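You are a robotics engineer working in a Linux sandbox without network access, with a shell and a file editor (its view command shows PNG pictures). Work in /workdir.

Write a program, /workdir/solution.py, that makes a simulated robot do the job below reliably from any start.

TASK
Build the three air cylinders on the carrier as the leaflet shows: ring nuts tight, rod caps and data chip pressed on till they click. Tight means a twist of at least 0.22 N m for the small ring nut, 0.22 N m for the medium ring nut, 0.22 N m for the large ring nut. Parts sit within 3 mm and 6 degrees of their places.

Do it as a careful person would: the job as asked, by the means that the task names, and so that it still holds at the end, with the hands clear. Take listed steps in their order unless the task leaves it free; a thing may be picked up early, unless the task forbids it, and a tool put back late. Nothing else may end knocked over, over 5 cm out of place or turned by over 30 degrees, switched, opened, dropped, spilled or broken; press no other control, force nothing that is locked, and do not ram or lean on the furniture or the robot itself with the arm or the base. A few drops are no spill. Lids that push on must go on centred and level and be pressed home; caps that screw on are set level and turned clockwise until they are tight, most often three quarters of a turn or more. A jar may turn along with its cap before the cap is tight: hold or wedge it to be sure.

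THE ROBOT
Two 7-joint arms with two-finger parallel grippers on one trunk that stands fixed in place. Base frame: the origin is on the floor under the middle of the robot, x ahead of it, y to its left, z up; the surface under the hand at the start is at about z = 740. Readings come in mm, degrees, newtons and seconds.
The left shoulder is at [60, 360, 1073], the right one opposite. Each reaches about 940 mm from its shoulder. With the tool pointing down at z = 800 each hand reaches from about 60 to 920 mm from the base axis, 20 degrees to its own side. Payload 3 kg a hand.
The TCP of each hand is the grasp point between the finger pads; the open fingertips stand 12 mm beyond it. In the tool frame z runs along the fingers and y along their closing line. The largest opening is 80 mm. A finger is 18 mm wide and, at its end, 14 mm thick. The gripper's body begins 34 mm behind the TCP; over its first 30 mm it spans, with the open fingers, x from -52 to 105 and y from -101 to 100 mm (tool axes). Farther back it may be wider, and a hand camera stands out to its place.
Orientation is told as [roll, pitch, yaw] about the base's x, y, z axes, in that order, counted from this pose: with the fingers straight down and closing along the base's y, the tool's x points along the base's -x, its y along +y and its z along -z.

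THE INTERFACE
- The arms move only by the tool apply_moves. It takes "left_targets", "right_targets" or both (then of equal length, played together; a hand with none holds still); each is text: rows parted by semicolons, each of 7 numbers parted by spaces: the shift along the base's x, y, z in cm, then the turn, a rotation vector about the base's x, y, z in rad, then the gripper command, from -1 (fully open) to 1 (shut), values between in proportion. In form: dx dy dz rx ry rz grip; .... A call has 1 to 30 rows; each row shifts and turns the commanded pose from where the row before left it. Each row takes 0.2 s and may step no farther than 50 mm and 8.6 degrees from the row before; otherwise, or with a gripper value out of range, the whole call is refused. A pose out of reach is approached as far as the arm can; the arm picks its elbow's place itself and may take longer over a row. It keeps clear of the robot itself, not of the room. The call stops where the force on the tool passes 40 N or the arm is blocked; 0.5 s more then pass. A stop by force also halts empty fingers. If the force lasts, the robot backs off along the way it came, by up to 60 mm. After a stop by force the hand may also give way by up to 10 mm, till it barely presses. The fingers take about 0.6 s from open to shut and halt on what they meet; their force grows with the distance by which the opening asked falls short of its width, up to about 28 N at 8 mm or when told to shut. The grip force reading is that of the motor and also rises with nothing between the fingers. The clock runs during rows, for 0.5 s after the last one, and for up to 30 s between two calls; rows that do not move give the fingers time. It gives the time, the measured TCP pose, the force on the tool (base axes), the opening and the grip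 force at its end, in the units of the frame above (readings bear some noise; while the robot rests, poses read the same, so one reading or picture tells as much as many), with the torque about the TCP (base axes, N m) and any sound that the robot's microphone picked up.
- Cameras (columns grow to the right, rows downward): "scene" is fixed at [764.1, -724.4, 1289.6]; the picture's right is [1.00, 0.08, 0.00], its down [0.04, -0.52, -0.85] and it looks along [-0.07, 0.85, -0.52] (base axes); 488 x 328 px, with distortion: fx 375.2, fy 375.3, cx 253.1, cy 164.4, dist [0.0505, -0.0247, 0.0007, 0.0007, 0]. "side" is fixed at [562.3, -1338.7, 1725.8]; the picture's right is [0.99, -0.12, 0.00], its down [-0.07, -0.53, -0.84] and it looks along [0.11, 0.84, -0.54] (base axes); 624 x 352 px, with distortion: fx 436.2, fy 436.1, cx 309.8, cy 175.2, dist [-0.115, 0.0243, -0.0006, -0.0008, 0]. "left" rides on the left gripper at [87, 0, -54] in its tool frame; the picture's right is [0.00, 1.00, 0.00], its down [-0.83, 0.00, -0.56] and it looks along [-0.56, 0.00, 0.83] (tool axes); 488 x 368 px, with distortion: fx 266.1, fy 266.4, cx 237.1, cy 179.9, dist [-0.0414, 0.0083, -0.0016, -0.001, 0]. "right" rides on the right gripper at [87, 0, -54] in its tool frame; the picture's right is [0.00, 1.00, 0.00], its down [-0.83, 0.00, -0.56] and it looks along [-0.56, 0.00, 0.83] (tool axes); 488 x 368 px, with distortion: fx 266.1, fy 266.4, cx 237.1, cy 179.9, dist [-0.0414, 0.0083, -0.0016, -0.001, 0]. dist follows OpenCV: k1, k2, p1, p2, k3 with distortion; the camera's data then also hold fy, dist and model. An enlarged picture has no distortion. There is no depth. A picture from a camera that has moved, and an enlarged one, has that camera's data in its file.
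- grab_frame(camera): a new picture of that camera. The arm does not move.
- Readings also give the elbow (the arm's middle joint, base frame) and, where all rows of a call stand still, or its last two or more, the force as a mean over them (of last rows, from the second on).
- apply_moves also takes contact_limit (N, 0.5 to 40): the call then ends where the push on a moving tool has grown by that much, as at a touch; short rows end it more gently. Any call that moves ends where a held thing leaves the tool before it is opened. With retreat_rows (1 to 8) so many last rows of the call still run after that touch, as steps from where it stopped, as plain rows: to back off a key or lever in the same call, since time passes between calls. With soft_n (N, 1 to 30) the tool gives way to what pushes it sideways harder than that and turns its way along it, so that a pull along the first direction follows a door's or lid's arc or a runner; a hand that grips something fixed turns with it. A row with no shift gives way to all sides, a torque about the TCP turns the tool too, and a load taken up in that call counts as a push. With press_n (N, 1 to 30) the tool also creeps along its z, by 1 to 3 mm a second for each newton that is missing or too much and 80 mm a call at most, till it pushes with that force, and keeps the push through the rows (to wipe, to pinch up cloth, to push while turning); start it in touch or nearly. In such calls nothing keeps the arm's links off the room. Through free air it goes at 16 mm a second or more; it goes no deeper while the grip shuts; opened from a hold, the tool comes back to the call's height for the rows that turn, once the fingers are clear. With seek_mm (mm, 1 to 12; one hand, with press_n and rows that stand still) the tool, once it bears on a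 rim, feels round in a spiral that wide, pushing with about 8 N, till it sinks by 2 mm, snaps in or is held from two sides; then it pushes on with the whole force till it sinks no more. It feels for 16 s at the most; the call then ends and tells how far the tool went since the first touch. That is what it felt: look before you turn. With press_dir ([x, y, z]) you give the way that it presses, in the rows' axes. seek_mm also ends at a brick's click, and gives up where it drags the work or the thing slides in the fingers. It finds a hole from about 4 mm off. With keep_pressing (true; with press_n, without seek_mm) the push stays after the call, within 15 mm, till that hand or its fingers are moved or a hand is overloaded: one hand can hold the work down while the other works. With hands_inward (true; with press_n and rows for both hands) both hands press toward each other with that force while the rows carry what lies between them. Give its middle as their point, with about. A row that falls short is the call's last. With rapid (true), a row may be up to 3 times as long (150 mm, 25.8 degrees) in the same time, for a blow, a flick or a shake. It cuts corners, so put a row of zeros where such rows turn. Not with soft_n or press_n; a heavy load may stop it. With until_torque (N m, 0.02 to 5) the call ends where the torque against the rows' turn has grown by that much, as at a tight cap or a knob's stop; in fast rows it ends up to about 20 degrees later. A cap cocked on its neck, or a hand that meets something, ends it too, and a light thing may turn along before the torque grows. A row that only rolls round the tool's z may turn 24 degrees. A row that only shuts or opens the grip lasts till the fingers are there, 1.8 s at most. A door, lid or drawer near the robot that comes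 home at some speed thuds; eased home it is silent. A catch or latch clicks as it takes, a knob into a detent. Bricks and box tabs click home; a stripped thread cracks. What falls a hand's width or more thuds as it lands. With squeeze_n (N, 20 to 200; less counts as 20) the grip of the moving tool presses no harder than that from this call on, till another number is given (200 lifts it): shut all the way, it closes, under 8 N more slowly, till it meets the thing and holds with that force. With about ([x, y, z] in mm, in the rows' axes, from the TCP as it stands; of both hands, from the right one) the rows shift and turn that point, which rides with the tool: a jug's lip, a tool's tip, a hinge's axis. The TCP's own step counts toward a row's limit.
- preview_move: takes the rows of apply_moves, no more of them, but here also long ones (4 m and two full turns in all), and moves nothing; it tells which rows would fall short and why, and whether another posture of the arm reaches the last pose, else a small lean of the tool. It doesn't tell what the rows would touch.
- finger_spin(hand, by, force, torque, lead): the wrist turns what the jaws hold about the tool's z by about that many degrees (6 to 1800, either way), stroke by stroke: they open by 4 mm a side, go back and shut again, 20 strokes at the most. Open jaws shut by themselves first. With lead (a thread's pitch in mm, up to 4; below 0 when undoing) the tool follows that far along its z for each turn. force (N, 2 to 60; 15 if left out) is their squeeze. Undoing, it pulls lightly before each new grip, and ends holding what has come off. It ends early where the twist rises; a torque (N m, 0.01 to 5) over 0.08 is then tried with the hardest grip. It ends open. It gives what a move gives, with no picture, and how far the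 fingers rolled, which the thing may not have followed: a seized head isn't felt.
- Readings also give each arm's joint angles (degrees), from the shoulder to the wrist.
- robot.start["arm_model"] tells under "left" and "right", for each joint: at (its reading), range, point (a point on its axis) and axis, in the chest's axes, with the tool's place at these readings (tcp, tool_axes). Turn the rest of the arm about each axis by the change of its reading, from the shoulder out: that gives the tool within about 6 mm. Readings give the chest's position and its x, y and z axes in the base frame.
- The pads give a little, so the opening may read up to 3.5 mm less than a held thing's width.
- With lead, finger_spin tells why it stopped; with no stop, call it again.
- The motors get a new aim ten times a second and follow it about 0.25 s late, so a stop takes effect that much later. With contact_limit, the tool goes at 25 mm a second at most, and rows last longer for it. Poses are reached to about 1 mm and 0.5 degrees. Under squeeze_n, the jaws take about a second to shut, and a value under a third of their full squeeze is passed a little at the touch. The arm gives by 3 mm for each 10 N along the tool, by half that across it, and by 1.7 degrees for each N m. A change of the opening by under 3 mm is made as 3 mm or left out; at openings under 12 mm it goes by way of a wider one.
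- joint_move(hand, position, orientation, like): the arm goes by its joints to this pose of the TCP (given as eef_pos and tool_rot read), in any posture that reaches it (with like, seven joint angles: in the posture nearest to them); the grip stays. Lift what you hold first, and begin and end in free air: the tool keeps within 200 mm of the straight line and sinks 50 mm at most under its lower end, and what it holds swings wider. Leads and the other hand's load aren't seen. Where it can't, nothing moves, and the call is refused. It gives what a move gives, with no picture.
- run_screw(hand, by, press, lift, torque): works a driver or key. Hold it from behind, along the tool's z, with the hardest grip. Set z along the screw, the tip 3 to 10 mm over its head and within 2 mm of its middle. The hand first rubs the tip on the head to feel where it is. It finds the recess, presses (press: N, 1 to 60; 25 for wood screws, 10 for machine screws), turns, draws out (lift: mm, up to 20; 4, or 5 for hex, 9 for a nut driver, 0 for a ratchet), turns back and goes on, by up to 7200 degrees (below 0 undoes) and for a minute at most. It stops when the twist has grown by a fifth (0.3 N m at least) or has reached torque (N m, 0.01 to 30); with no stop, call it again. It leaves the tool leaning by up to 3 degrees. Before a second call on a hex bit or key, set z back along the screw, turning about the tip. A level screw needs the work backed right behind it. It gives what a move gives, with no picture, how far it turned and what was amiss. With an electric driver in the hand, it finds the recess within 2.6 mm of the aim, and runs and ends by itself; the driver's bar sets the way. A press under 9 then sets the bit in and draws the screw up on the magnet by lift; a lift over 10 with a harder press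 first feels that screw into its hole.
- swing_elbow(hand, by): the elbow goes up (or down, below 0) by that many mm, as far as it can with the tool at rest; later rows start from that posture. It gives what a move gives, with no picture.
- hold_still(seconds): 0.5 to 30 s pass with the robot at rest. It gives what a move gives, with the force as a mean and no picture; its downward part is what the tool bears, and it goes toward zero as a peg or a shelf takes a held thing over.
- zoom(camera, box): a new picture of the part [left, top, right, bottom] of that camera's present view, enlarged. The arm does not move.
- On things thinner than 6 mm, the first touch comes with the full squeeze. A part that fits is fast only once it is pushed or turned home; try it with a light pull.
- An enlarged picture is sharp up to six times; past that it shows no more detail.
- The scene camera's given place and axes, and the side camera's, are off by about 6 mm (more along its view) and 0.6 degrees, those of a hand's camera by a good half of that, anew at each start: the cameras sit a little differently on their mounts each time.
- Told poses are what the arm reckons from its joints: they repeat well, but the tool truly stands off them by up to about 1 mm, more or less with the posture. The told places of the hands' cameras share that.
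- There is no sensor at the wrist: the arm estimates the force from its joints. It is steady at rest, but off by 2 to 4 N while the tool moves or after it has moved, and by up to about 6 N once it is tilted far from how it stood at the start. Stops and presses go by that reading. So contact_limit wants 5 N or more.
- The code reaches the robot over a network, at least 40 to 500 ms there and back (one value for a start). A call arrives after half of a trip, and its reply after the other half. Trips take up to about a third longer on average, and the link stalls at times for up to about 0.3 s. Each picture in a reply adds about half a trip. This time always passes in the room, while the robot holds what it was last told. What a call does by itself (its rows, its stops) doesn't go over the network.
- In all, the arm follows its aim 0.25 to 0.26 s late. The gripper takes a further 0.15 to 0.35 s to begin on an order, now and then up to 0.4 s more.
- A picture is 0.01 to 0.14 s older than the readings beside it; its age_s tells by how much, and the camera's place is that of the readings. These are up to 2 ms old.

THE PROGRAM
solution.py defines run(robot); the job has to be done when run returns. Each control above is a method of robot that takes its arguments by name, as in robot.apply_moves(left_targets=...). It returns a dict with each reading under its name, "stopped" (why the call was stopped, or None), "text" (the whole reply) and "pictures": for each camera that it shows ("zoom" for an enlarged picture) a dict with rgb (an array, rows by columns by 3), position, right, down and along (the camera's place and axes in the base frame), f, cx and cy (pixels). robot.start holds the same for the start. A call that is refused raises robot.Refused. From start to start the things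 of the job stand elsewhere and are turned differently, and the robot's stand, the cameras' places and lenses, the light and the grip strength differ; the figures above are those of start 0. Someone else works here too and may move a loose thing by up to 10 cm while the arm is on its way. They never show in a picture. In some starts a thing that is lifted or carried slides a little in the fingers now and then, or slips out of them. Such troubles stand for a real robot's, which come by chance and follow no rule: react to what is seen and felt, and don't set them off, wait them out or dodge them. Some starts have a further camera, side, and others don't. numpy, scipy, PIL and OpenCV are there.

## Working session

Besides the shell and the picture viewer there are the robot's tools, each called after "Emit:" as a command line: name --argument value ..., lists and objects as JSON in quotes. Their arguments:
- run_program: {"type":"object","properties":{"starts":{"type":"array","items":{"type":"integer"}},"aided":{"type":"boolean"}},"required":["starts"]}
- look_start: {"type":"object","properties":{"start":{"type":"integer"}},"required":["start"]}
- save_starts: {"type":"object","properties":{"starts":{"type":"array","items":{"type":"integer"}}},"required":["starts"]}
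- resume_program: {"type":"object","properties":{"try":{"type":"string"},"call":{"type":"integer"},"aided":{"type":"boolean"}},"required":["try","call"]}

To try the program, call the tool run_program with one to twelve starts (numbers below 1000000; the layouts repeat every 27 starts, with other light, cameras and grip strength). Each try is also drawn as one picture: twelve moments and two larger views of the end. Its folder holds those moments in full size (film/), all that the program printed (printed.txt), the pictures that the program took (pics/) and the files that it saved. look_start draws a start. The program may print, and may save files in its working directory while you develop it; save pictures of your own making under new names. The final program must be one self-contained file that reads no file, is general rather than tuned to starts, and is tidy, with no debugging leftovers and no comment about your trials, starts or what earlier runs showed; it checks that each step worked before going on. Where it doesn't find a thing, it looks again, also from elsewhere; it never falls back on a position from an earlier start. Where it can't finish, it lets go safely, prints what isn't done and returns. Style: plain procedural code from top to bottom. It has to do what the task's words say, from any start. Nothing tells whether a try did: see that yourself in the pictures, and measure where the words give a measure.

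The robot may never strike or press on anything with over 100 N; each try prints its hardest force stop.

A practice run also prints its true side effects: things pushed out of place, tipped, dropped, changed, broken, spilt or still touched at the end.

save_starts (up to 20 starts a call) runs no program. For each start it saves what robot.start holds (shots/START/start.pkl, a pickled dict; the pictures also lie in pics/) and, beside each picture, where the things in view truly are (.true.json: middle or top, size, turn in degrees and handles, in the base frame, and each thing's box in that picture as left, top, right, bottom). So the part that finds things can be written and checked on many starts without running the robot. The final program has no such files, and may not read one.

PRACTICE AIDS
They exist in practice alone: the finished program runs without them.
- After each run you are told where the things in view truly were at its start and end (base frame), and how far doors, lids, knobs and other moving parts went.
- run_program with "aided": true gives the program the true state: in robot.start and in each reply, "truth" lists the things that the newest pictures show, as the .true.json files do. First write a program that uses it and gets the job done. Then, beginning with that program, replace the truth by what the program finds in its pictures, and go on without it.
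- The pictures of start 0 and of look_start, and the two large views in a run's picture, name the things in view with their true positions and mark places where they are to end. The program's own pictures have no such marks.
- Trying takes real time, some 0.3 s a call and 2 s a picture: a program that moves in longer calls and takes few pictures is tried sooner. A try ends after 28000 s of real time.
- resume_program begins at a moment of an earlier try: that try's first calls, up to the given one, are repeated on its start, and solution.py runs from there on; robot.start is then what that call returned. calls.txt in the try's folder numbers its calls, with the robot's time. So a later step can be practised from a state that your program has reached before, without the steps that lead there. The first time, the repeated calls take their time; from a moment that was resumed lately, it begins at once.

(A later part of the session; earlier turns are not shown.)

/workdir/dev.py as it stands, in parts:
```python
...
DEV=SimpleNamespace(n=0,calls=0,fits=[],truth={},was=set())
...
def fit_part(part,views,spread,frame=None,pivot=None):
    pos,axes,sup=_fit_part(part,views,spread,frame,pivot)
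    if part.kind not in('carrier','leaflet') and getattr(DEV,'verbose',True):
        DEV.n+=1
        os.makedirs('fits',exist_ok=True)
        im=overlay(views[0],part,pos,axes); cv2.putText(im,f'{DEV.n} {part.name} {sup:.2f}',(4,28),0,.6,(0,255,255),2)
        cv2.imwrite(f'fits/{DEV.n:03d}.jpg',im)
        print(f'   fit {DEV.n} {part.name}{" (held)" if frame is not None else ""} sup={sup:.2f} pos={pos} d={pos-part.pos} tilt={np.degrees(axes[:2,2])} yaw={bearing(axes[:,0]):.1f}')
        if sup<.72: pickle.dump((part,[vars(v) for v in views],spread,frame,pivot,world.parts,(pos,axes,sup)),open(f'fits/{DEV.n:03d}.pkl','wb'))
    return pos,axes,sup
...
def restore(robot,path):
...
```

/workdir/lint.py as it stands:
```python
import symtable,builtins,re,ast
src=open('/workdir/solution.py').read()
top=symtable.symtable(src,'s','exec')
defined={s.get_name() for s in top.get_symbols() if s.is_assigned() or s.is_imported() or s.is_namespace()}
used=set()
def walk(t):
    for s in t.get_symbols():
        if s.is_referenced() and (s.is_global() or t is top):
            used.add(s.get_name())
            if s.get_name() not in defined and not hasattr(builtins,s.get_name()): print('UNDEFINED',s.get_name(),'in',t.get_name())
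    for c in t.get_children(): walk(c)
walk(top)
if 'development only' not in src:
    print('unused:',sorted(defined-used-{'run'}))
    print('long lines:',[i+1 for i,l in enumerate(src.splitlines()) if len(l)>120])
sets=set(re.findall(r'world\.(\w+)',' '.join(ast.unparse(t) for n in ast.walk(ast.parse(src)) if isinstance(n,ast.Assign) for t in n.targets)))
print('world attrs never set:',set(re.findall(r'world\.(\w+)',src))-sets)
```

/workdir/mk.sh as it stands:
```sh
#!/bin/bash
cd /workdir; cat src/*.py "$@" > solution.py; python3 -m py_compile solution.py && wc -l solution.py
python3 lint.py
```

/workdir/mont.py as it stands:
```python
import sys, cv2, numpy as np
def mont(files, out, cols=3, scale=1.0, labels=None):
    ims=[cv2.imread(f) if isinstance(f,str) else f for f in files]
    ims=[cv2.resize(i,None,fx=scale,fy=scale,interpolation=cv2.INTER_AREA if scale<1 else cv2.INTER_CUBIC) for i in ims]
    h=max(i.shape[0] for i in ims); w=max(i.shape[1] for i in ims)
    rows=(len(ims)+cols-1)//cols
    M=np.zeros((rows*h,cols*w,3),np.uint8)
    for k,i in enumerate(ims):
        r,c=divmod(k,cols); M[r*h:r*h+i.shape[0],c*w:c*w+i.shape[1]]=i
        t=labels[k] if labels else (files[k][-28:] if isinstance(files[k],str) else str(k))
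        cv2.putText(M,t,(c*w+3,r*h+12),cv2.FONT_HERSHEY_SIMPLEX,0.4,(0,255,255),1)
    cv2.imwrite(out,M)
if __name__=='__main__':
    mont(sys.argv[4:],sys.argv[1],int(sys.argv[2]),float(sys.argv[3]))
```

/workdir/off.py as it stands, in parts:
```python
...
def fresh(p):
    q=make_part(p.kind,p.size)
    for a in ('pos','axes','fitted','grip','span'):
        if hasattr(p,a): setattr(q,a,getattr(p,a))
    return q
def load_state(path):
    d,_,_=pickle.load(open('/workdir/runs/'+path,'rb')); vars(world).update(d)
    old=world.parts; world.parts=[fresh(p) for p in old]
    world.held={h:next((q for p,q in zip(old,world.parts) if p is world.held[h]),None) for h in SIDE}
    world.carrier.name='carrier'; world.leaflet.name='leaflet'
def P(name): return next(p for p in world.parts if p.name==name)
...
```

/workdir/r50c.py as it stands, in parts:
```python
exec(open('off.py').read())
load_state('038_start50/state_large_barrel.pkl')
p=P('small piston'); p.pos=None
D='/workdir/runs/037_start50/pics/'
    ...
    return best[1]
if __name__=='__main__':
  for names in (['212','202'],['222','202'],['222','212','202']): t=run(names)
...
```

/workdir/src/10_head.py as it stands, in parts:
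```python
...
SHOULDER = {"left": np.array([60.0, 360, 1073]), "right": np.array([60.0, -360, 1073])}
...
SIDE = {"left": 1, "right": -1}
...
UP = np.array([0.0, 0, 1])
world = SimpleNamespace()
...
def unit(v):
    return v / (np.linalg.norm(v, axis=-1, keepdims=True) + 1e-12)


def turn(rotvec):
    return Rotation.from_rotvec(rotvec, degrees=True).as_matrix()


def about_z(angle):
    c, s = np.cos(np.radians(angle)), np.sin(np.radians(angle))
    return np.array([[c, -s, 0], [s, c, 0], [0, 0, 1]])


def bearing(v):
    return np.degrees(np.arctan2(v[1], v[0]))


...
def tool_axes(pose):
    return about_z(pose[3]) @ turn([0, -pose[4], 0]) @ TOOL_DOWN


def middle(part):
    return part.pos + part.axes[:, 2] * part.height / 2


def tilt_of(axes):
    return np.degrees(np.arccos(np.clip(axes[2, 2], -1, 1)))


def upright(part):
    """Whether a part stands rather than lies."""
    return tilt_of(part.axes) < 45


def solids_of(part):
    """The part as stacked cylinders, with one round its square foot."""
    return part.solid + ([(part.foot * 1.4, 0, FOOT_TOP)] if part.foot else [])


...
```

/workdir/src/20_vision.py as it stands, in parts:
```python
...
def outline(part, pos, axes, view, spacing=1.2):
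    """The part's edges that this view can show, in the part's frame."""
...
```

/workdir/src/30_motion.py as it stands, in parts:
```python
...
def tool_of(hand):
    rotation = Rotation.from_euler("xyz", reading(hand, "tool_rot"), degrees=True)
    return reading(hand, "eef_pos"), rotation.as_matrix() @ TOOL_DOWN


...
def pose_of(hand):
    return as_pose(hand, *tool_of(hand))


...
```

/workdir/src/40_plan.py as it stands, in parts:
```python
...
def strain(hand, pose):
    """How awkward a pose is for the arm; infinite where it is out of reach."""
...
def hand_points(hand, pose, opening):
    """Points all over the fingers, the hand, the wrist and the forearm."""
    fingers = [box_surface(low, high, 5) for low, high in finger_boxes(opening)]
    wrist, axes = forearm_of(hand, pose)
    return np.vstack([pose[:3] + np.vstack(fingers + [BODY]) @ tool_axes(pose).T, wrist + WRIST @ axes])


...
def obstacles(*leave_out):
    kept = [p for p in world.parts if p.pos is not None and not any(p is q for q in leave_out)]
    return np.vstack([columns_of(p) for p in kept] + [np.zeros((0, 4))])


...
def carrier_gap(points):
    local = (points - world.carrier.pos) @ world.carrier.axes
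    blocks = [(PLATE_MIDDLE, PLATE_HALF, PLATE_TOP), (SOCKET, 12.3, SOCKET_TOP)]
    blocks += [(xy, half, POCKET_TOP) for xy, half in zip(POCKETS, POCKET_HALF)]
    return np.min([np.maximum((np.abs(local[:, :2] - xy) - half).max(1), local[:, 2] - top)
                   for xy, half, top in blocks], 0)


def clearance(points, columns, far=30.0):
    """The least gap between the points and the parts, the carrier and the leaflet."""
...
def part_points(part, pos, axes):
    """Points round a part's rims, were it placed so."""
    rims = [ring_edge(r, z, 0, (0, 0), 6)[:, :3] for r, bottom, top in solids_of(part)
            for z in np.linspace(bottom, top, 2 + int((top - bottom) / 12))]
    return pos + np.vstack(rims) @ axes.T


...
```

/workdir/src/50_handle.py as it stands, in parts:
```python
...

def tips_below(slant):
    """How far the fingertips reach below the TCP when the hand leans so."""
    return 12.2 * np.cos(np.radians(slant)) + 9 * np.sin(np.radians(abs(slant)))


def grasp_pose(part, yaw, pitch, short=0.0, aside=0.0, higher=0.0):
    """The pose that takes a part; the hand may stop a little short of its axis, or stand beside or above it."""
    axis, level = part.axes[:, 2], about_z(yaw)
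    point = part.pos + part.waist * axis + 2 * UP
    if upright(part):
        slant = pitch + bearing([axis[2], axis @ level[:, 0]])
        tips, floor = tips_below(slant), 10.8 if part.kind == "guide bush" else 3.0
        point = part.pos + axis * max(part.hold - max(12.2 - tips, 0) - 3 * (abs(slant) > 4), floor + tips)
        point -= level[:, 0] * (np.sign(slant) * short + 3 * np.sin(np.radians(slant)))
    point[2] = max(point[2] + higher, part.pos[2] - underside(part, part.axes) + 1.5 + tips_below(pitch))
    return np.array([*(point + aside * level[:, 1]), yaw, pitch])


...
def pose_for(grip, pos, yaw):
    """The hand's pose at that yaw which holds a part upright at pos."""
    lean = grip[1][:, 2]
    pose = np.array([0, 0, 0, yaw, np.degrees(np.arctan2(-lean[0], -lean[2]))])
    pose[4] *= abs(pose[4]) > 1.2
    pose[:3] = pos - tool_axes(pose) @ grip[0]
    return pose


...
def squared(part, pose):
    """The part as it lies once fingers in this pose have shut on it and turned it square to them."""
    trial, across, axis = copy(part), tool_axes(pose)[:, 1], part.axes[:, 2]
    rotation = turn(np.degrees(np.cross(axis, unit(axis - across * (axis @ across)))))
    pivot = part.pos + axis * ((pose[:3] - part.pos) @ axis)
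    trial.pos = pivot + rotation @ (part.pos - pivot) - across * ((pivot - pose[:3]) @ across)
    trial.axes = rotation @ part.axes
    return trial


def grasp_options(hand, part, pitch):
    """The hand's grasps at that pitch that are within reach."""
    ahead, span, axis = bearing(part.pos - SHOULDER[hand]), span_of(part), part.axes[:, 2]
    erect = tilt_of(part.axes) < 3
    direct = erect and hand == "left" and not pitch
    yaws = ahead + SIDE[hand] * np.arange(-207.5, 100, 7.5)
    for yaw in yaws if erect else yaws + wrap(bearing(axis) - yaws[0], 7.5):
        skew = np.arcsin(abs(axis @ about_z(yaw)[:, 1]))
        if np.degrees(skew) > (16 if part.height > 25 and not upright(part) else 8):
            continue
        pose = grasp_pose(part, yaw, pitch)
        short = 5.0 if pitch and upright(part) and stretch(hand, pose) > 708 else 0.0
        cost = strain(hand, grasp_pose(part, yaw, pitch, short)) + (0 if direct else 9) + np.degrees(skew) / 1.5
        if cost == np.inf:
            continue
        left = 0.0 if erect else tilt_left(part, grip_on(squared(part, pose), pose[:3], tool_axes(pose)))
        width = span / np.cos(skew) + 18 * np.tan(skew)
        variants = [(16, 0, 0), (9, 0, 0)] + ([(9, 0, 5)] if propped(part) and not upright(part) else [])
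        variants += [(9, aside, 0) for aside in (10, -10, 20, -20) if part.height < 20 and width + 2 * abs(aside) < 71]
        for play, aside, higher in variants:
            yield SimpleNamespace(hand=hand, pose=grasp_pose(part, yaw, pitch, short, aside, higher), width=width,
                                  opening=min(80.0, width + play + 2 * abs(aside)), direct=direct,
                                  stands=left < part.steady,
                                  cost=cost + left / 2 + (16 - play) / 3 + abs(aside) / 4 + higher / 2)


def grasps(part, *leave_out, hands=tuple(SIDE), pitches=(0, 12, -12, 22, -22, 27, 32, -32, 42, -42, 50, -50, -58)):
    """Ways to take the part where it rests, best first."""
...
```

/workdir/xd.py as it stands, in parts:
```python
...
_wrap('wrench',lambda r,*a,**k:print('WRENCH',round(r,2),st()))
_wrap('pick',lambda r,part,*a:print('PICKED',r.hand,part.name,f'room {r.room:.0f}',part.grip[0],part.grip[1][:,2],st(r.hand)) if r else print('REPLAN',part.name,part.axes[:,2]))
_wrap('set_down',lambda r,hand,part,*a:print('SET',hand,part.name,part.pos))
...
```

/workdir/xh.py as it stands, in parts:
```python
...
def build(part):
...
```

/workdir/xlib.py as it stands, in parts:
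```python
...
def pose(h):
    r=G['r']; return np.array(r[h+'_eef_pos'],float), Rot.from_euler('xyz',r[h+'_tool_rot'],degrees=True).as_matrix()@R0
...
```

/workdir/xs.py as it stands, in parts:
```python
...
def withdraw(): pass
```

```bash
cd /workdir && grep -n "waist\|span_of\|squared\|grasp_room\|grasp_pose\|grasp_options" src/*.py *.py | grep -v "^solution" | cut -c1-150 | head -60
```

```text
src/10_head.py:75:    waist: the height at which it is taken once it has toppled. mouth: the radius of the opening
src/10_head.py:80:                           inner=[], tilts=(0, 90, 180), steady=45.0, waist=8.0, mouth=0.0,
src/10_head.py:85:        part.tilts, part.steady, part.waist = (0, 91), 26.0, 42.0
src/10_head.py:93:        part.tilts, part.steady, part.waist = (0, 90 + bearing([83, r - rod])), 22.0, 60.0
src/10_head.py:102:        part.tilts, part.steady, part.waist = (0, 90), 26.0, 20.0
src/50_handle.py:3:def span_of(part):
src/50_handle.py:5:    return part.width if upright(part) else 2 * next(r for r, _, top in part.solid if top > part.waist)
src/50_handle.py:13:def grasp_pose(part, yaw, pitch, short=0.0, aside=0.0, higher=0.0):
src/50_handle.py:16:    point = part.pos + part.waist * axis + 2 * UP
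src/50_handle.py:26:def grasp_room(hand, part, pose, opening, columns):
src/50_handle.py:28:    points = np.vstack([hand_points(hand, pose, width) for width in np.arange(opening, span_of(part), -20)])
src/50_handle.py:68:def squared(part, pose):
src/50_handle.py:78:def grasp_options(hand, part, pitch):
src/50_handle.py:80:    ahead, span, axis = bearing(part.pos - SHOULDER[hand]), span_of(part), part.axes[:, 2]
src/50_handle.py:88:        pose = grasp_pose(part, yaw, pitch)
src/50_handle.py:90:        cost = strain(hand, grasp_pose(part, yaw, pitch, short)) + (0 if direct else 9) + np.degrees(skew) / 1.5
src/50_handle.py:93:        left = 0.0 if erect else tilt_left(part, grip_on(squared(part, pose), pose[:3], tool_axes(pose)))
src/50_handle.py:98:            yield SimpleNamespace(hand=hand, pose=grasp_pose(part, yaw, pitch, short, aside, higher), width=width,
src/50_handle.py:107:    options = [option for hand in hands for pitch in pitches for option in grasp_options(hand, part, pitch)]
src/50_handle.py:111:        grasp.room = room = grasp_room(grasp.hand, part, grasp.pose, grasp.opening, columns)
src/50_handle.py:156:    world.opening[hand], part.span = grasp.opening, span_of(part)
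src/50_handle.py:170:    gripped = squared(part, pose_of(hand))
src/50_handle.py:211:            room = grasp_room(hand, stand_in, pose, part.span + 10, columns) if cost < np.inf else 0.0
g1.py:8:        p=grasp_pose(part,yaw,pitch)
g1.py:9:        if stretch(hand,p)<740 and -201<winding(hand,p)<100: print(hand,p,f'stretch {stretch(hand,p):.0f} wound {winding(hand,p):.0f} slope {f
reach1.py:12:                pose=grasp_pose(part,ahead+SIDE[hand]*wound,pitch,5. if pitch else 0)
reach1.py:13:                if stretch(hand,pose)<730: o.append((wound,round(stretch(hand,pose)),round(grasp_room(hand,part,pose,part.width+9,obstacl
t1.py:4:  for c,pose,op in grasp_options('left',part,pitch):
t7.py:8:    pose=grasp_pose(part,yaw,pitch,5,aside); o=33+2*abs(aside)
t7.py:11:    if leaflet_gap(pts).min()>0 and stretch("left",pose)<725: print(pose,aside,f'w{winding("left",pose):.0f} s{stretch("left",pose):.0f} stra
```

```bash
cd /workdir && python3 - <<'E'
def sub(path,*pairs):
    s=open(path).read()
    for a,b in pairs:
        assert s.count(a)==1,(a,s.count(a))
        s=s.replace(a,b)
    open(path,'w').write(s)
sub('src/10_head.py',
('''    waist: the height at which it is taken once it has toppled. mouth: the radius of the opening
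    under a part whose two ends have much the same outline.''','''    waists: the heights at which it can be taken once it has toppled, the best first. mouth: the
    radius of the opening under a part whose two ends have much the same outline.'''),
('waist=8.0','waists=(8,)'),
('part.waist = (0, 91), 26.0, 42.0','part.waists = (0, 91), 26.0, (42, 24)'),
('part.waist = (0, 90 + bearing([83, r - rod])), 22.0, 60.0','part.waists = (0, 90 + bearing([83, r - rod])), 22.0, (60, 42, 25, 78)'),
('part.waist = (0, 90), 26.0, 20.0','part.waists = (0, 90), 26.0, (20,)'))
sub('src/50_handle.py',
('''def span_of(part):
    """The diameter that the fingers take on a part, the way it rests."""
    return part.width if upright(part) else 2 * next(r for r, _, top in part.solid if top > part.waist)
''','''def bites(part):
    """Where the fingers can shut on a resting part: at what height, on what span and how far back from its axis.

    One that has toppled can also be pinched endwise, by the rim of its end faces or of a piston's head.
    """
    if upright(part):
        return [SimpleNamespace(at=part.hold, span=part.width, back=0.0, endwise=False, cost=0)]
    across = [SimpleNamespace(at=at, span=2 * next(r for r, _, top in part.solid if top > at), back=0.0,
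                              endwise=False, cost=3 * rank) for rank, at in enumerate(part.waists)]
    span, back = (part.solid[0][2], part.width / 2 + 12.5) if part.kind == "piston" else (part.height, part.width / 2 - 6)
    return across + [SimpleNamespace(at=span / 2, span=span, back=back, endwise=True, cost=12)]
'''),
('def grasp_pose(part, yaw, pitch, short=0.0','def grasp_pose(part, bite, yaw, pitch, short=0.0'),
('''    point = part.pos + part.waist * axis + 2 * UP
''','''    point = part.pos + bite.at * axis + (-bite.back * tool_axes([0, 0, 0, yaw, pitch])[:, 2] if bite.endwise else 2 * UP)
'''),
('axis * max(part.hold - max','axis * max(bite.at - max'),
('''def grasp_room(hand, part, pose, opening, columns):
    """The least gap round the hand while it takes the part."""
    points = np.vstack([hand_points(hand, pose, width) for width in np.arange(opening, span_of(part), -20)])
    body = points[((points - pose[:3]) @ tool_axes(pose))[:, 2] < -33]
    if body[:, 2].min() < world.table + 4:
        return 0.0
    x, y, z = ((body - part.pos) @ part.axes).T
    own = min(np.max([np.hypot(x, y) - r, bottom - z, z - top], 0).min() for r, bottom, top in solids_of(part))
    return min(clearance(points, columns), own + 3)
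''','''def grasp_room(hand, part, bite, pose, opening, columns):
    """The least gap round the hand while it takes the part."""
    points = np.vstack([hand_points(hand, pose, width) for width in np.arange(opening, bite.span, -20)])
    body = ((points - pose[:3]) @ tool_axes(pose))[:, 2] < -33
    if points[body, 2].min() < world.table + 4:
        return 0.0
    x, y, z = ((points - part.pos) @ part.axes).T
    gaps = [np.max([np.hypot(x, y) - r, bottom - z, z - top], 0)[body | (beside and 2 * r > bite.span + 4)].min()
            for beside in [not (upright(part) or bite.endwise)] for r, bottom, top in solids_of(part)]
    return min(clearance(points, columns), min(gaps) + 3)
'''),
('''    pose[4] *= abs(pose[4]) > 1.2
''','''    pose[4] *= abs(pose[4]) > 1.2 and abs(lean[1]) < .7
'''),
('''def squared(part, pose):''','''def squared(part, bite, pose):'''),
('''    rotation = turn(np.degrees(np.cross(axis, unit(axis - across * (axis @ across)))))
    pivot = part.pos + axis * ((pose[:3] - part.pos) @ axis)
''','''    square = unit(across * (axis @ across) if bite.endwise else axis - across * (axis @ across))
    rotation = turn(np.degrees(np.cross(axis, square)))
    pivot = part.pos + axis * (bite.at if bite.endwise else (pose[:3] - part.pos) @ axis)
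'''),
('def grasp_options(hand, part, pitch):','def grasp_options(hand, part, bite, pitch):'),
('ahead, span, axis = bearing(part.pos - SHOULDER[hand]), span_of(part), part.axes[:, 2]','ahead, axis = bearing(part.pos - SHOULDER[hand]), part.axes[:, 2]'),
('skew = np.arcsin(abs(axis @ about_z(yaw)[:, 1]))','skew = (np.arccos if bite.endwise else np.arcsin)(min(abs(axis @ about_z(yaw)[:, 1]), 1.0))'),
('pose = grasp_pose(part, yaw, pitch)\n','pose = grasp_pose(part, bite, yaw, pitch)\n'),
('cost = strain(hand, grasp_pose(part, yaw, pitch, short)) + (0 if direct else 9) + np.degrees(skew) / 1.5','cost = strain(hand, grasp_pose(part, bite, yaw, pitch, short)) + (0 if direct else 9) + np.degrees(skew) / 1.5'),
('squared(part, pose), pose[:3]','squared(part, bite, pose), pose[:3]'),
('width = span / np.cos(skew)','width = bite.span / np.cos(skew)'),
('''            yield SimpleNamespace(hand=hand, pose=grasp_pose(part, yaw, pitch, short, aside, higher), width=width,
                                  opening=min(80.0, width + play + 2 * abs(aside)), direct=direct,
                                  stands=left < part.steady,
                                  cost=cost + left / 2 + (16 - play) / 3 + abs(aside) / 4 + higher / 2)
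''','''            yield SimpleNamespace(hand=hand, bite=bite, pose=grasp_pose(part, bite, yaw, pitch, short, aside, higher),
                                  width=width, opening=min(80.0, width + play + 2 * abs(aside)), direct=direct,
                                  stands=left < part.steady,
                                  cost=cost + bite.cost + left / 2 + (16 - play) / 3 + abs(aside) / 4 + higher / 2)
'''),
('''    options = [option for hand in hands for pitch in pitches for option in grasp_options(hand, part, pitch)]
''','''    options = [option for hand in hands for bite in bites(part) for pitch in pitches
               for option in grasp_options(hand, part, bite, pitch)]
'''),
('grasp_room(grasp.hand, part, grasp.pose,','grasp_room(grasp.hand, part, grasp.bite, grasp.pose,'),
('world.opening[hand], part.span = grasp.opening, span_of(part)','world.opening[hand], part.bite = grasp.opening, grasp.bite'),
('squared(part, pose_of(hand))','squared(part, part.bite, pose_of(hand))'),
('grasp_room(hand, stand_in, pose, part.span + 10, columns)','grasp_room(hand, stand_in, part.bite, pose, part.span + 10, columns)'),
('part.bite = grasp.opening, grasp.bite','part.bite, part.span = grasp.opening, grasp.bite, grasp.bite.span'),
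)
E
./mk.sh; sed -i "s/for a in ('pos','axes','fitted','grip','span')/for a in ('pos','axes','fitted','grip','span','bite')/" off.py dev.py
cat > g50.py <<'E'
exec(open('off.py').read())
def show(p,n=4):
    t=time.process_time(); W=grasps(p); print(p.name,middle(p),p.axes[:,2],len(W),'ways',round(time.process_time()-t,1),'s')
    for w in W[:n]: print('   ',w.hand,w.pose,'at',w.bite.at,'end' if w.bite.endwise else '',f'room {w.room:.1f} cost {w.cost:.0f} open {w.opening:.0f}',w.stands)
    return W
def put(p,mid,axis):
    axis=unit(np.array(axis,float)); p.axes=about_z(bearing(axis))@turn([0,np.degrees(np.arccos(axis[2])),0]); p.pos=np.array(mid,float)-axis*p.height/2
if __name__=='__main__':
    load_state('038_start50/state_large_barrel.pkl'); p=P('small piston')
    put(p,[709.1,168.3,758.3],[.71,.7,.11]); show(p)
    for ax in ([0,1,-.085],[0,-1,-.085]):
        put(p,[726,108,761],ax); show(p)
E
python3 g50.py; grep -n "FOUND" runs/035_start18/log.txt
```

```text
1819 solution.py
unused: []
long lines: [1267, 1279]
world attrs never set: set()
small piston [709.1 168.3 758.3] [0.71 0.7  0.11] 64 ways 5.0 s
    left [679.37 138.99 771.19 -37.91   0.  ] at 6.0 end room 7.1 cost 73 open 31 False
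    left [676.82 141.58 775.81 -45.41  12.  ] at 6.0 end room 11.0 cost 77 open 23 False
    left [676.82 141.58 770.81 -45.41  12.  ] at 6.0 end room 6.1 cost 73 open 30 False
    left [679.37 138.99 776.19 -37.91   0.  ] at 6.0 end room 10.4 cost 78 open 24 False
small piston [726. 108. 761.] [ 0.    1.   -0.08] 101 ways 2.4 s
    left [722.36  66.15 781.67  -0.    12.  ] at 6.0 end room 8.6 cost 72 open 30 False
    right [722.36  66.15 781.67   0.    12.  ] at 6.0 end room 8.6 cost 72 open 30 False
    left [719.44  66.15 780.78  -0.    22.  ] at 6.0 end room 9.2 cost 73 open 30 False
    right [719.44  66.15 780.78   0.    22.  ] at 6.0 end room 9.2 cost 74 open 30 False
small piston [726. 108. 761.] [ 0.   -1.   -0.08] 61 ways 2.6 s
    left [722.36 149.85 781.67  -0.    12.  ] at 6.0 end room 8.6 cost 71 open 30 False
    left [719.44 149.85 780.78  -0.    22.  ] at 6.0 end room 9.2 cost 73 open 30 False
    left [718.06 149.85 780.15  -0.    27.  ] at 6.0 end room 9.4 cost 74 open 30 False
    right [719.44 149.85 780.78   0.    22.  ] at 6.0 end room 9.2 cost 74 open 30 False
9:!!! FOUND small piston [730.35 106.   753.9 ] [-0.05 -1.   -0.08]
```

```bash
cd /workdir && python3 - <<'E'
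exec(open('sub.py').read()) if False else None
open('sub.py','w').write('''def sub(path,*pairs):
    s=open(path).read()
    for a,b in pairs:
        assert s.count(a)==1,(a,s.count(a))
        s=s.replace(a,b)
    open(path,'w').write(s)
''')
from sub import sub
s=open('src/50_handle.py').read()
a=s.index('def bites'); b=s.index('def tips_below')
s=s[:a]+'''def bites(part):
    """Where the fingers can shut on a resting part: at what height on it, on what span, and how far off the TCP.

    One that has toppled can also be pinched endwise, by the rim of its end faces or of a piston's head.
    """
    if upright(part):
        rows = [(part.hold, part.width, 0, 0, False)]
    else:
        rows = [(at, 2 * next(r for r, _, top in part.solid if top > at), 0, 2, False) for at in part.waists]
        if part.kind == "piston":
            rows += [(6, 12, side * (part.width / 2 + 10.2), 3, True) for side in (1, -1)]
        else:
            rows.append((part.height / 2, part.height, 0, part.width / 2 - 6, True))
    return [SimpleNamespace(at=at, span=span, offset=np.array([x, 0, z]), endwise=endwise, cost=3 * rank)
            for rank, (at, span, x, z, endwise) in enumerate(rows)]


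'''+s[b:]
open('src/50_handle.py','w').write(s)
sub('src/50_handle.py',
('''    point = part.pos + bite.at * axis + (-bite.back * tool_axes([0, 0, 0, yaw, pitch])[:, 2] if bite.endwise else 2 * UP)
''','''    point = part.pos + bite.at * axis - tool_axes([0, 0, 0, yaw, pitch]) @ bite.offset
'''),
('''    gaps = [np.max([np.hypot(x, y) - r, bottom - z, z - top], 0)[body | (beside and 2 * r > bite.span + 4)].min()
            for beside in [not (upright(part) or bite.endwise)] for r, bottom, top in solids_of(part)]
''','''    widest = np.inf if upright(part) or bite.endwise else bite.span / 2 + 2
    gaps = [np.max([np.hypot(x, y) - r, bottom - z, z - top], 0)[body | (r > widest)].min()
            for r, bottom, top in solids_of(part)]
'''))
sub('src/10_head.py',('(60, 42, 25, 78)','(60, 42, 25, 78, 6)'))
E
./mk.sh; python3 g50.py
cat > g51.py <<'E'
exec(open('g50.py').read().split("if __name__")[0])
load_state('038_start50/state_large_barrel.pkl'); p=P('small piston')
rng=np.random.default_rng(1)
def ground(pts):
    h=np.zeros(len(pts))
    for z in (11.9,18.4,20.3):
        q=pts.copy(); q[:,2]=world.table+z; h[carrier_gap(q)<=0]=z+.1
    return h
def rest(p,xy,heading):
    d=about_z(heading)[:,0]; n=about_z(heading)[:,1]; s=np.arange(0,96.1,2); r=np.where(s<=12,p.solid[0][0],p.solid[1][0]); u=np.linspace(-1,1,15)
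    pts=np.array([*xy,0])+(s[:,None,None]-48)*d+(r[:,None]*u)[:,:,None]*n
    h=(ground(pts.reshape(-1,3)).reshape(len(s),-1)+r[:,None]*np.sqrt(1-u*u)).max(1)
    best=min((((h-b*s).max()+b*32),b) for b in np.arange(-.4,.4,.004)); b=best[1]; z=(h-b*s).max()+b*48
    put(p,[*xy,world.table+z],d+b*UP)
    pts=part_points(p,p.pos,p.axes); return clearance_parts(pts,p)
def clearance_parts(pts,p):
    c=obstacles(p); return np.maximum(np.hypot(pts[:,0,None]-c[:,0],pts[:,1,None]-c[:,1])-c[:,2],pts[:,2,None]-c[:,3]).min()
if __name__=='__main__':
  n=0
  while n<40:
    xy=rng.uniform([640,20],[740,290]); hd=rng.uniform(0,360)
    if rest(p,xy,hd)<0: continue
    n+=1; W=grasps(p); w=W[0] if W else None
    print(xy.round(),round(hd),'z',round(middle(p)[2]-world.table),'tilt',round(tilt_of(p.axes)),(w.hand,w.bite.at,w.bite.endwise,round(w.room,1),w.pose[3:].round(),w.stands) if w else 'NONE')
E
python3 g51.py
```

```text
1824 solution.py
unused: []
long lines: []
world attrs never set: set()
small piston [709.1 168.3 758.3] [0.71 0.7  0.11] 46 ways 6.4 s
    left [667.38 148.33 756.69 -37.91   0.  ] at 6 end room 9.6 cost 79 open 31 False
    left [667.38 148.33 756.69 -37.91   0.  ] at 6 end room 11.1 cost 81 open 24 False
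    left [668.7  149.81 756.69 -45.41   0.  ] at 6 end room 9.1 cost 79 open 23 False
    left [668.7  149.81 756.69 -45.41   0.  ] at 6 end room 6.6 cost 77 open 30 False
small piston [726. 108. 761.] [ 0.    1.   -0.08] 34 ways 4.5 s
    right [710.8   66.15 772.56 180.     0.  ] at 6 end room 4.6 cost 80 open 23 False
    left [ 710.8    66.15  772.56 -180.      0.  ] at 6 end room 4.6 cost 80 open 23 False
    left [ 710.93   64.17  772.56 -172.5     0.  ] at 6 end room 4.6 cost 82 open 24 False
    right [710.93  64.17 772.56 187.5    0.  ] at 6 end room 4.6 cost 82 open 24 False
small piston [726. 108. 761.] [ 0.   -1.   -0.08] 13 ways 4.1 s
    left [ 710.8   149.85  772.56 -180.      0.  ] at 6 end room 6.8 cost 80 open 23 False
    left [ 710.8   149.85  767.56 -180.      0.  ] at 6 end room 3.4 cost 75 open 30 False
    left [ 710.8   149.85  767.56 -180.      0.  ] at 6 end room 3.4 cost 77 open 23 False
    left [ 710.51  149.85  769.33 -180.    -12.  ] at 6 end room 3.6 cost 82 open 23 False
[691. 277.] 52 z 15 tilt 86 ('left', 6, False, np.float64(4.7), array([-121.,    0.]), np.False_)
[643. 223.] 194 z 9 tilt 95 ('right', 60, False, np.float64(13.1), array([14., 22.]), np.True_)
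[673. 233.] 109 z 9 tilt 95 ('left', 60, False, np.float64(2.5), array([-56.,   0.]), np.False_)
[685.  56.] 145 z 16 tilt 103 ('left', 78, False, np.float64(15.7), array([-35.,  22.]), np.True_)
[660.  91.] 270 z 9 tilt 95 ('left', 78, False, np.float64(7.3), array([-97., -42.]), np.True_)
[668. 151.] 353 z 15 tilt 87 ('left', 60, False, np.float64(10.4), array([-7.,  0.]), np.False_)
[668.  63.] 349 z 15 tilt 87 ('left', 60, False, np.float64(7.9), array([-11.,   0.]), np.False_)
[644. 163.] 165 z 9 tilt 95 ('left', 60, False, np.float64(28.6), array([-15.,  22.]), np.True_)
[646. 193.] 307 z 9 tilt 95 ('right', 42, False, np.float64(7.9), array([119.,  22.]), np.True_)
[699.  90.] 302 z 16 tilt 85 ('right', 6, True, np.float64(11.0), array([32.,  0.]), np.False_)
[691. 158.] 271 z 9 tilt 95 ('left', 6, True, np.float64(10.0), array([ -6., -12.]), np.False_)
[655. 241.] 246 z 9 tilt 95 ('right', 60, False, np.float64(10.6), array([66., 22.]), np.True_)
[719.  72.] 289 z 24 tilt 91 ('right', 6, True, np.float64(8.0), array([19.,  0.]), np.False_)
[659.  42.] 308 z 9 tilt 95 ('right', 42, False, np.float64(9.7), array([135.,   0.]), np.False_)
[667.  22.] 232 z 13 tilt 99 ('right', 60, False, np.float64(13.5), array([45., 27.]), np.True_)
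[662. 193.] 290 z 9 tilt 95 ('left', 6, False, np.float64(3.2), array([-55., -12.]), np.False_)
[642. 202.] 331 z 9 tilt 95 ('left', 60, False, np.float64(14.2), array([-29., -12.]), np.False_)
[723. 259.] 238 z 21 tilt 95 ('left', 6, False, np.float64(5.2), array([ 65., -12.]), np.False_)
[665. 227.] 76 z 9 tilt 95 ('left', 6, True, np.float64(9.6), array([-14.,   0.]), np.False_)
[723.  37.] 297 z 20 tilt 97 ('left', 6, True, np.float64(4.8), array([-153.,    0.]), np.False_)
[656. 121.] 114 z 9 tilt 95 ('left', 60, False, np.float64(10.5), array([-58.,  22.]), np.True_)
[641.  91.] 152 z 9 tilt 95 ('left', 60, False, np.float64(30.0), array([-28.,  22.]), np.True_)
[651. 191.] 137 z 9 tilt 95 ('left', 42, False, np.float64(14.3), array([-43.,  12.]), np.True_)
[674. 167.] 71 z 9 tilt 95 ('left', 42, False, np.float64(2.3), array([-124.,  -12.]), np.False_)
[647.  90.] 275 z 9 tilt 95 ('right', 42, False, np.float64(9.8), array([110.,   0.]), np.False_)
[710.  55.] 135 z 18 tilt 99 ('left', 6, True, np.float64(5.0), array([-135.,    0.]), np.False_)
[699. 247.] 262 z 16 tilt 103 ('left', 6, True, np.float64(10.4), array([ -8., -12.]), np.False_)
[677. 141.] 132 z 16 tilt 102 ('left', 60, False, np.float64(8.1), array([-48.,  22.]), np.True_)
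[651.  75.] 102 z 9 tilt 95 ('left', 60, False, np.float64(11.2), array([-70.,  22.]), np.True_)
[671. 105.] 208 z 16 tilt 103 ('right', 60, False, np.float64(17.8), array([28., 27.]), np.True_)
[689.  77.] 48 z 16 tilt 86 ('left', 25, False, np.float64(4.9), array([-132.,    0.]), np.False_)
[691. 232.] 106 z 18 tilt 105 ('left', 6, True, np.float64(7.5), array([16.,  0.]), np.False_)
[717. 162.] 54 z 21 tilt 85 ('left', 6, True, np.float64(5.6), array([-36.,  27.]), np.False_)
[725.  54.] 264 z 24 tilt 100 ('right', 6, True, np.float64(5.3), array([174., -12.]), np.False_)
[659. 126.] 83 z 9 tilt 95 ('left', 6, True, np.float64(18.6), array([-7.,  0.]), np.False_)
[724. 125.] 351 z 17 tilt 90 ('left', 6, False, np.float64(5.0), array([-189.,   12.]), np.False_)
[671. 127.] 339 z 15 tilt 87 ('left', 42, False, np.float64(13.4), array([-21., -12.]), np.False_)
[676. 193.] 137 z 16 tilt 103 ('left', 60, False, np.float64(7.6), array([-43.,  22.]), np.True_)
[678. 156.] 6 z 15 tilt 86 ('left', 42, False, np.float64(17.0), array([6., 0.]), np.False_)
[689. 282.] 103 z 15 tilt 102 ('left', 6, False, np.float64(3.3), array([-70.,  22.]), np.False_)
```

```bash
cd /workdir && sed -i 's/if sup<.72: pickle.dump/if sup<.72 or (part.kind=="piston" and not upright(part)): pickle.dump/' dev.py && sed -i "s/f'room {r.room:.0f}'/f'room {r.room:.0f} at {r.bite.at} {r.bite.offset} {r.bite.endwise} {r.pose[3:]}'/" xd.py && cat > xr2.py <<'E'
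def put(p,mid,axis):
    axis=unit(np.array(axis,float)); p.axes=about_z(bearing(axis))@turn([0,np.degrees(np.arccos(axis[2])),0]); p.pos=np.array(mid,float)-axis*p.height/2
def job(robot):
    restore(robot,'038_start50/state_large_barrel.pkl'); DEV.verbose=True
    world.aim={h:tool_of(h) for h in SIDE}; world.yaw={h:0. for h in SIDE}; world.opening['left']=40.
    p=P('small piston'); put(p,[709.1,168.3,758.3],[.71,.7,.11])
    try: build(p)
    except Trouble as t: print('stopped:',t)
    withdraw()
E
./mk.sh dev.py xd.py xr2.py
```

```text
1946 solution.py
world attrs never set: set()
```

Emit:
resume_program --try "037_start50" --call 168 --aided true

```text
start 50: the program ran to its end; ended at 398 s after 59 calls; force stops 1, the hardest at 40 N; side effects: none; picture: runs/039_start50/film.png
truly, at the start (base frame, mm): small barrel middle [713.0, 330.0, 771.0], turned -92.0 degrees; small piston middle [539.0, -62.0, 788.0], turned -92.0 degrees; small spring middle [719.0, 489.0, 757.0], turned -73.0 degrees; small guide bush middle [646.0, 457.0, 751.0], turned -116.0 degrees; medium barrel middle [803.0, -57.0, 771.0], turned -120.0 degrees; medium piston middle [584.0, 336.0, 788.0], turned -77.0 degrees; medium spring middle [619.0, -45.0, 757.0], turned -62.0 degrees; medium guide bush middle [807.0, 434.0, 751.0], turned -62.0 degrees; large barrel middle [725.0, -52.0, 771.0], turned -87.0 degrees; large piston middle [652.0, 306.0, 788.0], turned -75.0 degrees; large spring middle [553.0, -156.0, 757.0], turned -73.0 degrees; large guide bush middle [923.0, 441.0, 751.0], turned -105.0 degrees; small ring nut middle [799.0, -155.0, 748.0], turned -87.0 degrees; small rod cap middle [611.0, -96.0, 748.0], turned -79.0 degrees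; medium ring nut middle [715.0, 587.0, 748.0], turned -85.0 degrees; medium rod cap middle [740.0, -146.0, 748.0], turned -69.0 degrees
truly, at the end (base frame, mm): small barrel middle [766.0, 242.0, 783.0], turned -90.0 degrees; small piston middle [766.0, 242.0, 810.0], turned -67.0 degrees; small spring middle [719.0, 489.0, 757.0], turned -73.0 degrees; small guide bush middle [646.0, 457.0, 751.0], turned -116.0 degrees; medium barrel middle [766.0, 160.0, 783.0], turned -90.0 degrees; medium piston middle [584.0, 336.0, 788.0], turned -77.0 degrees; medium spring middle [619.0, -45.0, 757.0], turned -62.0 degrees; medium guide bush middle [807.0, 434.0, 751.0], turned -62.0 degrees; large barrel middle [766.0, 68.0, 783.0], turned -90.0 degrees; large piston middle [652.0, 306.0, 788.0], turned -75.0 degrees; large spring middle [553.0, -156.0, 757.0], turned -73.0 degrees; large guide bush middle [923.0, 441.0, 751.0], turned -105.0 degrees; small ring nut middle [799.0, -155.0, 748.0], turned -87.0 degrees; small rod cap middle [611.0, -96.0, 748.0], turned -79.0 degrees; medium ring nut middle [715.0, 587.0, 748.0], turned -85.0 degrees; medium rod cap middle [740.0, -146.0, 748.0], turned -69.0 degrees
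!!! LOST small piston [566.7  100.02 751.55] [152] t=297.0 [557.1 117.  784.3 -42.9   0.1] F=[0.7, -1.7, -1.8] M=[0.36, 0.0, 0.11] j=[14, 31, 11, 125, -12, 25, -8] w=21.6
!!! LOST small piston [564.15  98.35 741.64] [172] t=344.5 [ 567.    101.6   830.8  -126.64  -72.1 ] F=[1.8, -1.3, -1.2] M=[0.0, 0.02, 0.44] j=[49, 40, -4, 111, -72, 77, 
cpu 32
```

```bash
cd /workdir && cut -c1-260 runs/039_start50/log.txt | head -50; python3 mont.py /tmp/m.png 4 0.8 $(ls runs/039_start50/fits/*.jpg | head -12)
```

```text
   fit 41 small piston (held) sup=0.67 pos=[680.31 130.63 745.44] d=[ 5.18 -4.17 -7.6 ] tilt=[39.13 41.14] yaw=41.2
!  [143] stopped in row 1 (left hand): the force on the tool passed its limit at 40 N (the readings are from after the  []
   fit 42 small piston (held) sup=0.28 pos=[679.84 131.39 746.74] d=[-1.45  0.42  0.5 ] tilt=[36.41 44.24] yaw=-61.7
   fit 43 small piston sup=0.27 pos=[679.82 131.37 746.64] d=[-0.02 -0.02 -0.09] tilt=[36.41 44.24] yaw=-61.7
   fit 44 small piston (held) sup=0.41 pos=[680.35 130.5  759.74] d=[ 0.81 -0.56  1.83] tilt=[35.3  45.13] yaw=-44.7
   fit 45 small piston (held) sup=0.45 pos=[682.96 128.69 764.59] d=[ 3.42 -2.37  6.69] tilt=[35.3  45.13] yaw=-38.9
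PICKED left small piston room 10 at 6 [-15.2   0.    3. ] True [-37.91   0.  ] [-15.52  -5.99   7.43] [-0.  1.  0.] [146] t=285.5 [671.8 144.8 767.1 -38.    0.2] F=[1.7, -2.3, -1.5] M=[0.31, 0.11, 0.06] j=[11, 44, 9, 102, -10, 34, -12] w=11.6 gf=40.9 stops so 
SPOT left small piston 94.88930265456084 (array([599.18, 135.  , 739.93]), np.float64(-42.6509464340442)) left 90
   fit 46 small piston (held) sup=0.44 pos=[568.47  98.45 769.13] d=[ 1.88 -1.77  2.92] tilt=[39.02 41.96] yaw=-38.8
   fit 47 small piston (held) sup=0.61 pos=[568.99  97.92 770.76] d=[ 2.4  -2.31  4.55] tilt=[38.99 41.98] yaw=-41.6
LETGO left tilt 90 wound -17 bend 25 [152] t=297.0 [557.1 117.  784.3 -42.9   0.1] F=[0.7, -1.7, -1.8] M=[0.36, 0.0, 0.11] j=[14, 31, 11, 125, -12, 25, -8] w=21.6 gf=0.1 stops so far: 1, the hardest at 40 N
!!! LOST small piston [566.7  100.02 751.55] [152] t=297.0 [557.1 117.  784.3 -42.9   0.1] F=[0.7, -1.7, -1.8] M=[0.36, 0.0, 0.11] j=[14, 31, 11, 125, -12, 25, -8] w=21.6 gf=0.1 stops so far: 1, the hardest at 40 N [152] t=297.0 [ 470.3 -499.  1019.8    0.    
== state lost152 at call 152
   T {'name': 'small piston', 'centre': [601.0, 134.0, 749.0], 'size': [24.0, 24.0, 96.0], 'yaw': -35.0, 'tilt': 95, 'foot_top_z': [728.0, 770.0]}
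   ident [158] small piston at [600. 132. 749.] -> small piston 0.84 [601.27 133.82 748.92] tilt 95
!! LOOKED ROUND [566.7  100.02 751.55]
!!! FOUND small piston [601.27 133.82 748.92] [ 0.69  0.72 -0.09]
SET left small piston [568.11  99.35 753.01]
   fit 48 small piston sup=0.59 pos=[567.37  99.19 753.01] d=[-0.74 -0.17  0.  ] tilt=[40.79 39.94] yaw=-135.6
   fit 49 small piston sup=0.59 pos=[567.41  99.24 753.05] d=[0.04 0.05 0.03] tilt=[40.79 39.94] yaw=-135.6
   fit 50 small piston sup=0.80 pos=[568.61  98.73 753.01] d=[ 0.24  0.54 -0.  ] tilt=[39.9  40.83] yaw=-135.9
   fit 51 small piston (held) sup=0.77 pos=[569.02  98.58 767.97] d=[-0.39 -0.35 -0.15] tilt=[39.89 40.82] yaw=-135.8
PICKED left small piston room 15 at 60 [0 0 2] False [-133.89   12.  ] [-58.94  -0.24  14.51] [ 0.99  0.   -0.12] [166] t=332.4 [ 611.4   142.    769.9  -134.08   12.  ] F=[2.2, -0.8, -1.3] M=[0.16, 0.17, 0.03] j=[-8, 42, 27, 112, -13, 36, -109] w=8.8 gf=41.3 
SPOT left small piston 0 (array([569.18, 105.  , 739.93]), np.float64(-126.6021292760578)) left 11
   fit 52 small piston (held) sup=0.86 pos=[563.76  98.74 756.15] d=[-0.08 -0.03  0.29] tilt=[6.92 8.43] yaw=53.6
LETGO left tilt 11 wound -100 bend 9 [172] t=344.5 [ 567.    101.6   830.8  -126.64  -72.1 ] F=[1.8, -1.3, -1.2] M=[0.0, 0.02, 0.44] j=[49, 40, -4, 111, -72, 77, -30] w=19.8 gf=0.0 stops so far: 1, the hardest at 40 N
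!!! LOST small piston [564.15  98.35 741.64] [172] t=344.5 [ 567.    101.6   830.8  -126.64  -72.1 ] F=[1.8, -1.3, -1.2] M=[0.0, 0.02, 0.44] j=[49, 40, -4, 111, -72, 77, -30] w=19.8 gf=0.0 stops so far: 1, the hardest at 40 N [172] t=344.5 [ 470.4 -499.  1019.
== state lost172 at call 172
   T {'name': 'small piston', 'centre': [564.0, 98.0, 788.0], 'size': [24.0, 24.0, 96.0], 'yaw': -92.0, 'tilt': 0, 'foot_top_z': [740.0, 836.0]}
   ident [179] small piston at [565.  98. 788.] -> small piston 0.94 [564.16  98.16 787.93] tilt 0
!! LOOKED ROUND [564.15  98.35 741.64]
!!! FOUND small piston [564.16  98.16 787.93] [-0.  0.  1.]
SET left small piston [564.16  98.16 739.93]
   fit 53 small piston sup=0.94 pos=[563.82  98.33 739.93] d=[-0.34  0.17 -0.  ] tilt=[-0.  0.] yaw=178.8
   fit 54 small piston sup=0.90 pos=[564.02  98.22 739.93] d=[ 0.14 -0.25  0.  ] tilt=[-0.  0.] yaw=178.8
   fit 55 small piston (held) sup=0.93 pos=[563.76  98.88 754.14] d=[-0.16 -0.03  0.11] tilt=[0.11 0.16] yaw=178.8
PICKED left small piston room 29 at 88.0 [0 0 0] False [-24.95   0.  ] [-0.34  0.05 88.26] [ 0. -0. -1.] [187] t=376.6 [563.7  99.2 842.4 -24.9  -0.1] F=[2.0, -1.3, -2.0] M=[0.09, 0.18, 0.05] j=[29, 24, -2, 124, 2, 33, 1] w=9.2 gf=40.9 stops so far: 1, the har
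   fit 56 small piston (held) sup=0.90 pos=[765.87 242.26 825.4 ] d=[ 0.12 -0.04 -0.14] tilt=[-0.    0.15] yaw=-156.2
LINED small piston [-0.07  0.55 78.47] [-0.47  0.01 88.4 ] [190] t=383.7 [765.5 242.2 906.8   0.1  -0. ] F=[0.7, -0.4, -1.0] M=[0.18, -0.13, 0.19] j=[16, 40, -9, 85, 7, 56, 6] w=9.2 gf=41.6 stops so far: 1, the hardest at 40 N
CENTRED 74 [0. 0.] [-0.17 -0.35 77.37]
LOW 0.5 [ 0.23  0.35 21.67] [192] t=389.5 [765.8 242.  850.    0.1  -0. ] F=[1.5, 0.8, -0.9] M=[-0.16, 0.15, 0.22] j=[16, 45, -8, 85, 7, 50, 6] w=9.2 gf=40.9 stops so far: 1, the hardest at 40 N
LETGO left tilt 0 wound 10 bend 52 [194] t=392.3 [765.6 241.5 871.9   0.1  -0. ] F=[2.0, -1.4, -1.2] M=[0.17, 0.17, 0.18] j=[16, 43, -8, 86, 7, 52, 6] w=20.4 gf=0.0 stops so far: 1, the hardest at 40 N
   fit 57 small piston sup=0.87 pos=[766.14 241.59 761.66] d=[ 0.1  -0.07 -0.27] tilt=[ 0. -0.] yaw=0.1
   fit 58 small piston sup=0.88 pos=[765.94 241.63 761.93] d=[-0.1  -0.03 -0.  ] tilt=[-0.  0.] yaw=0.1
== state small_piston at call 196
```

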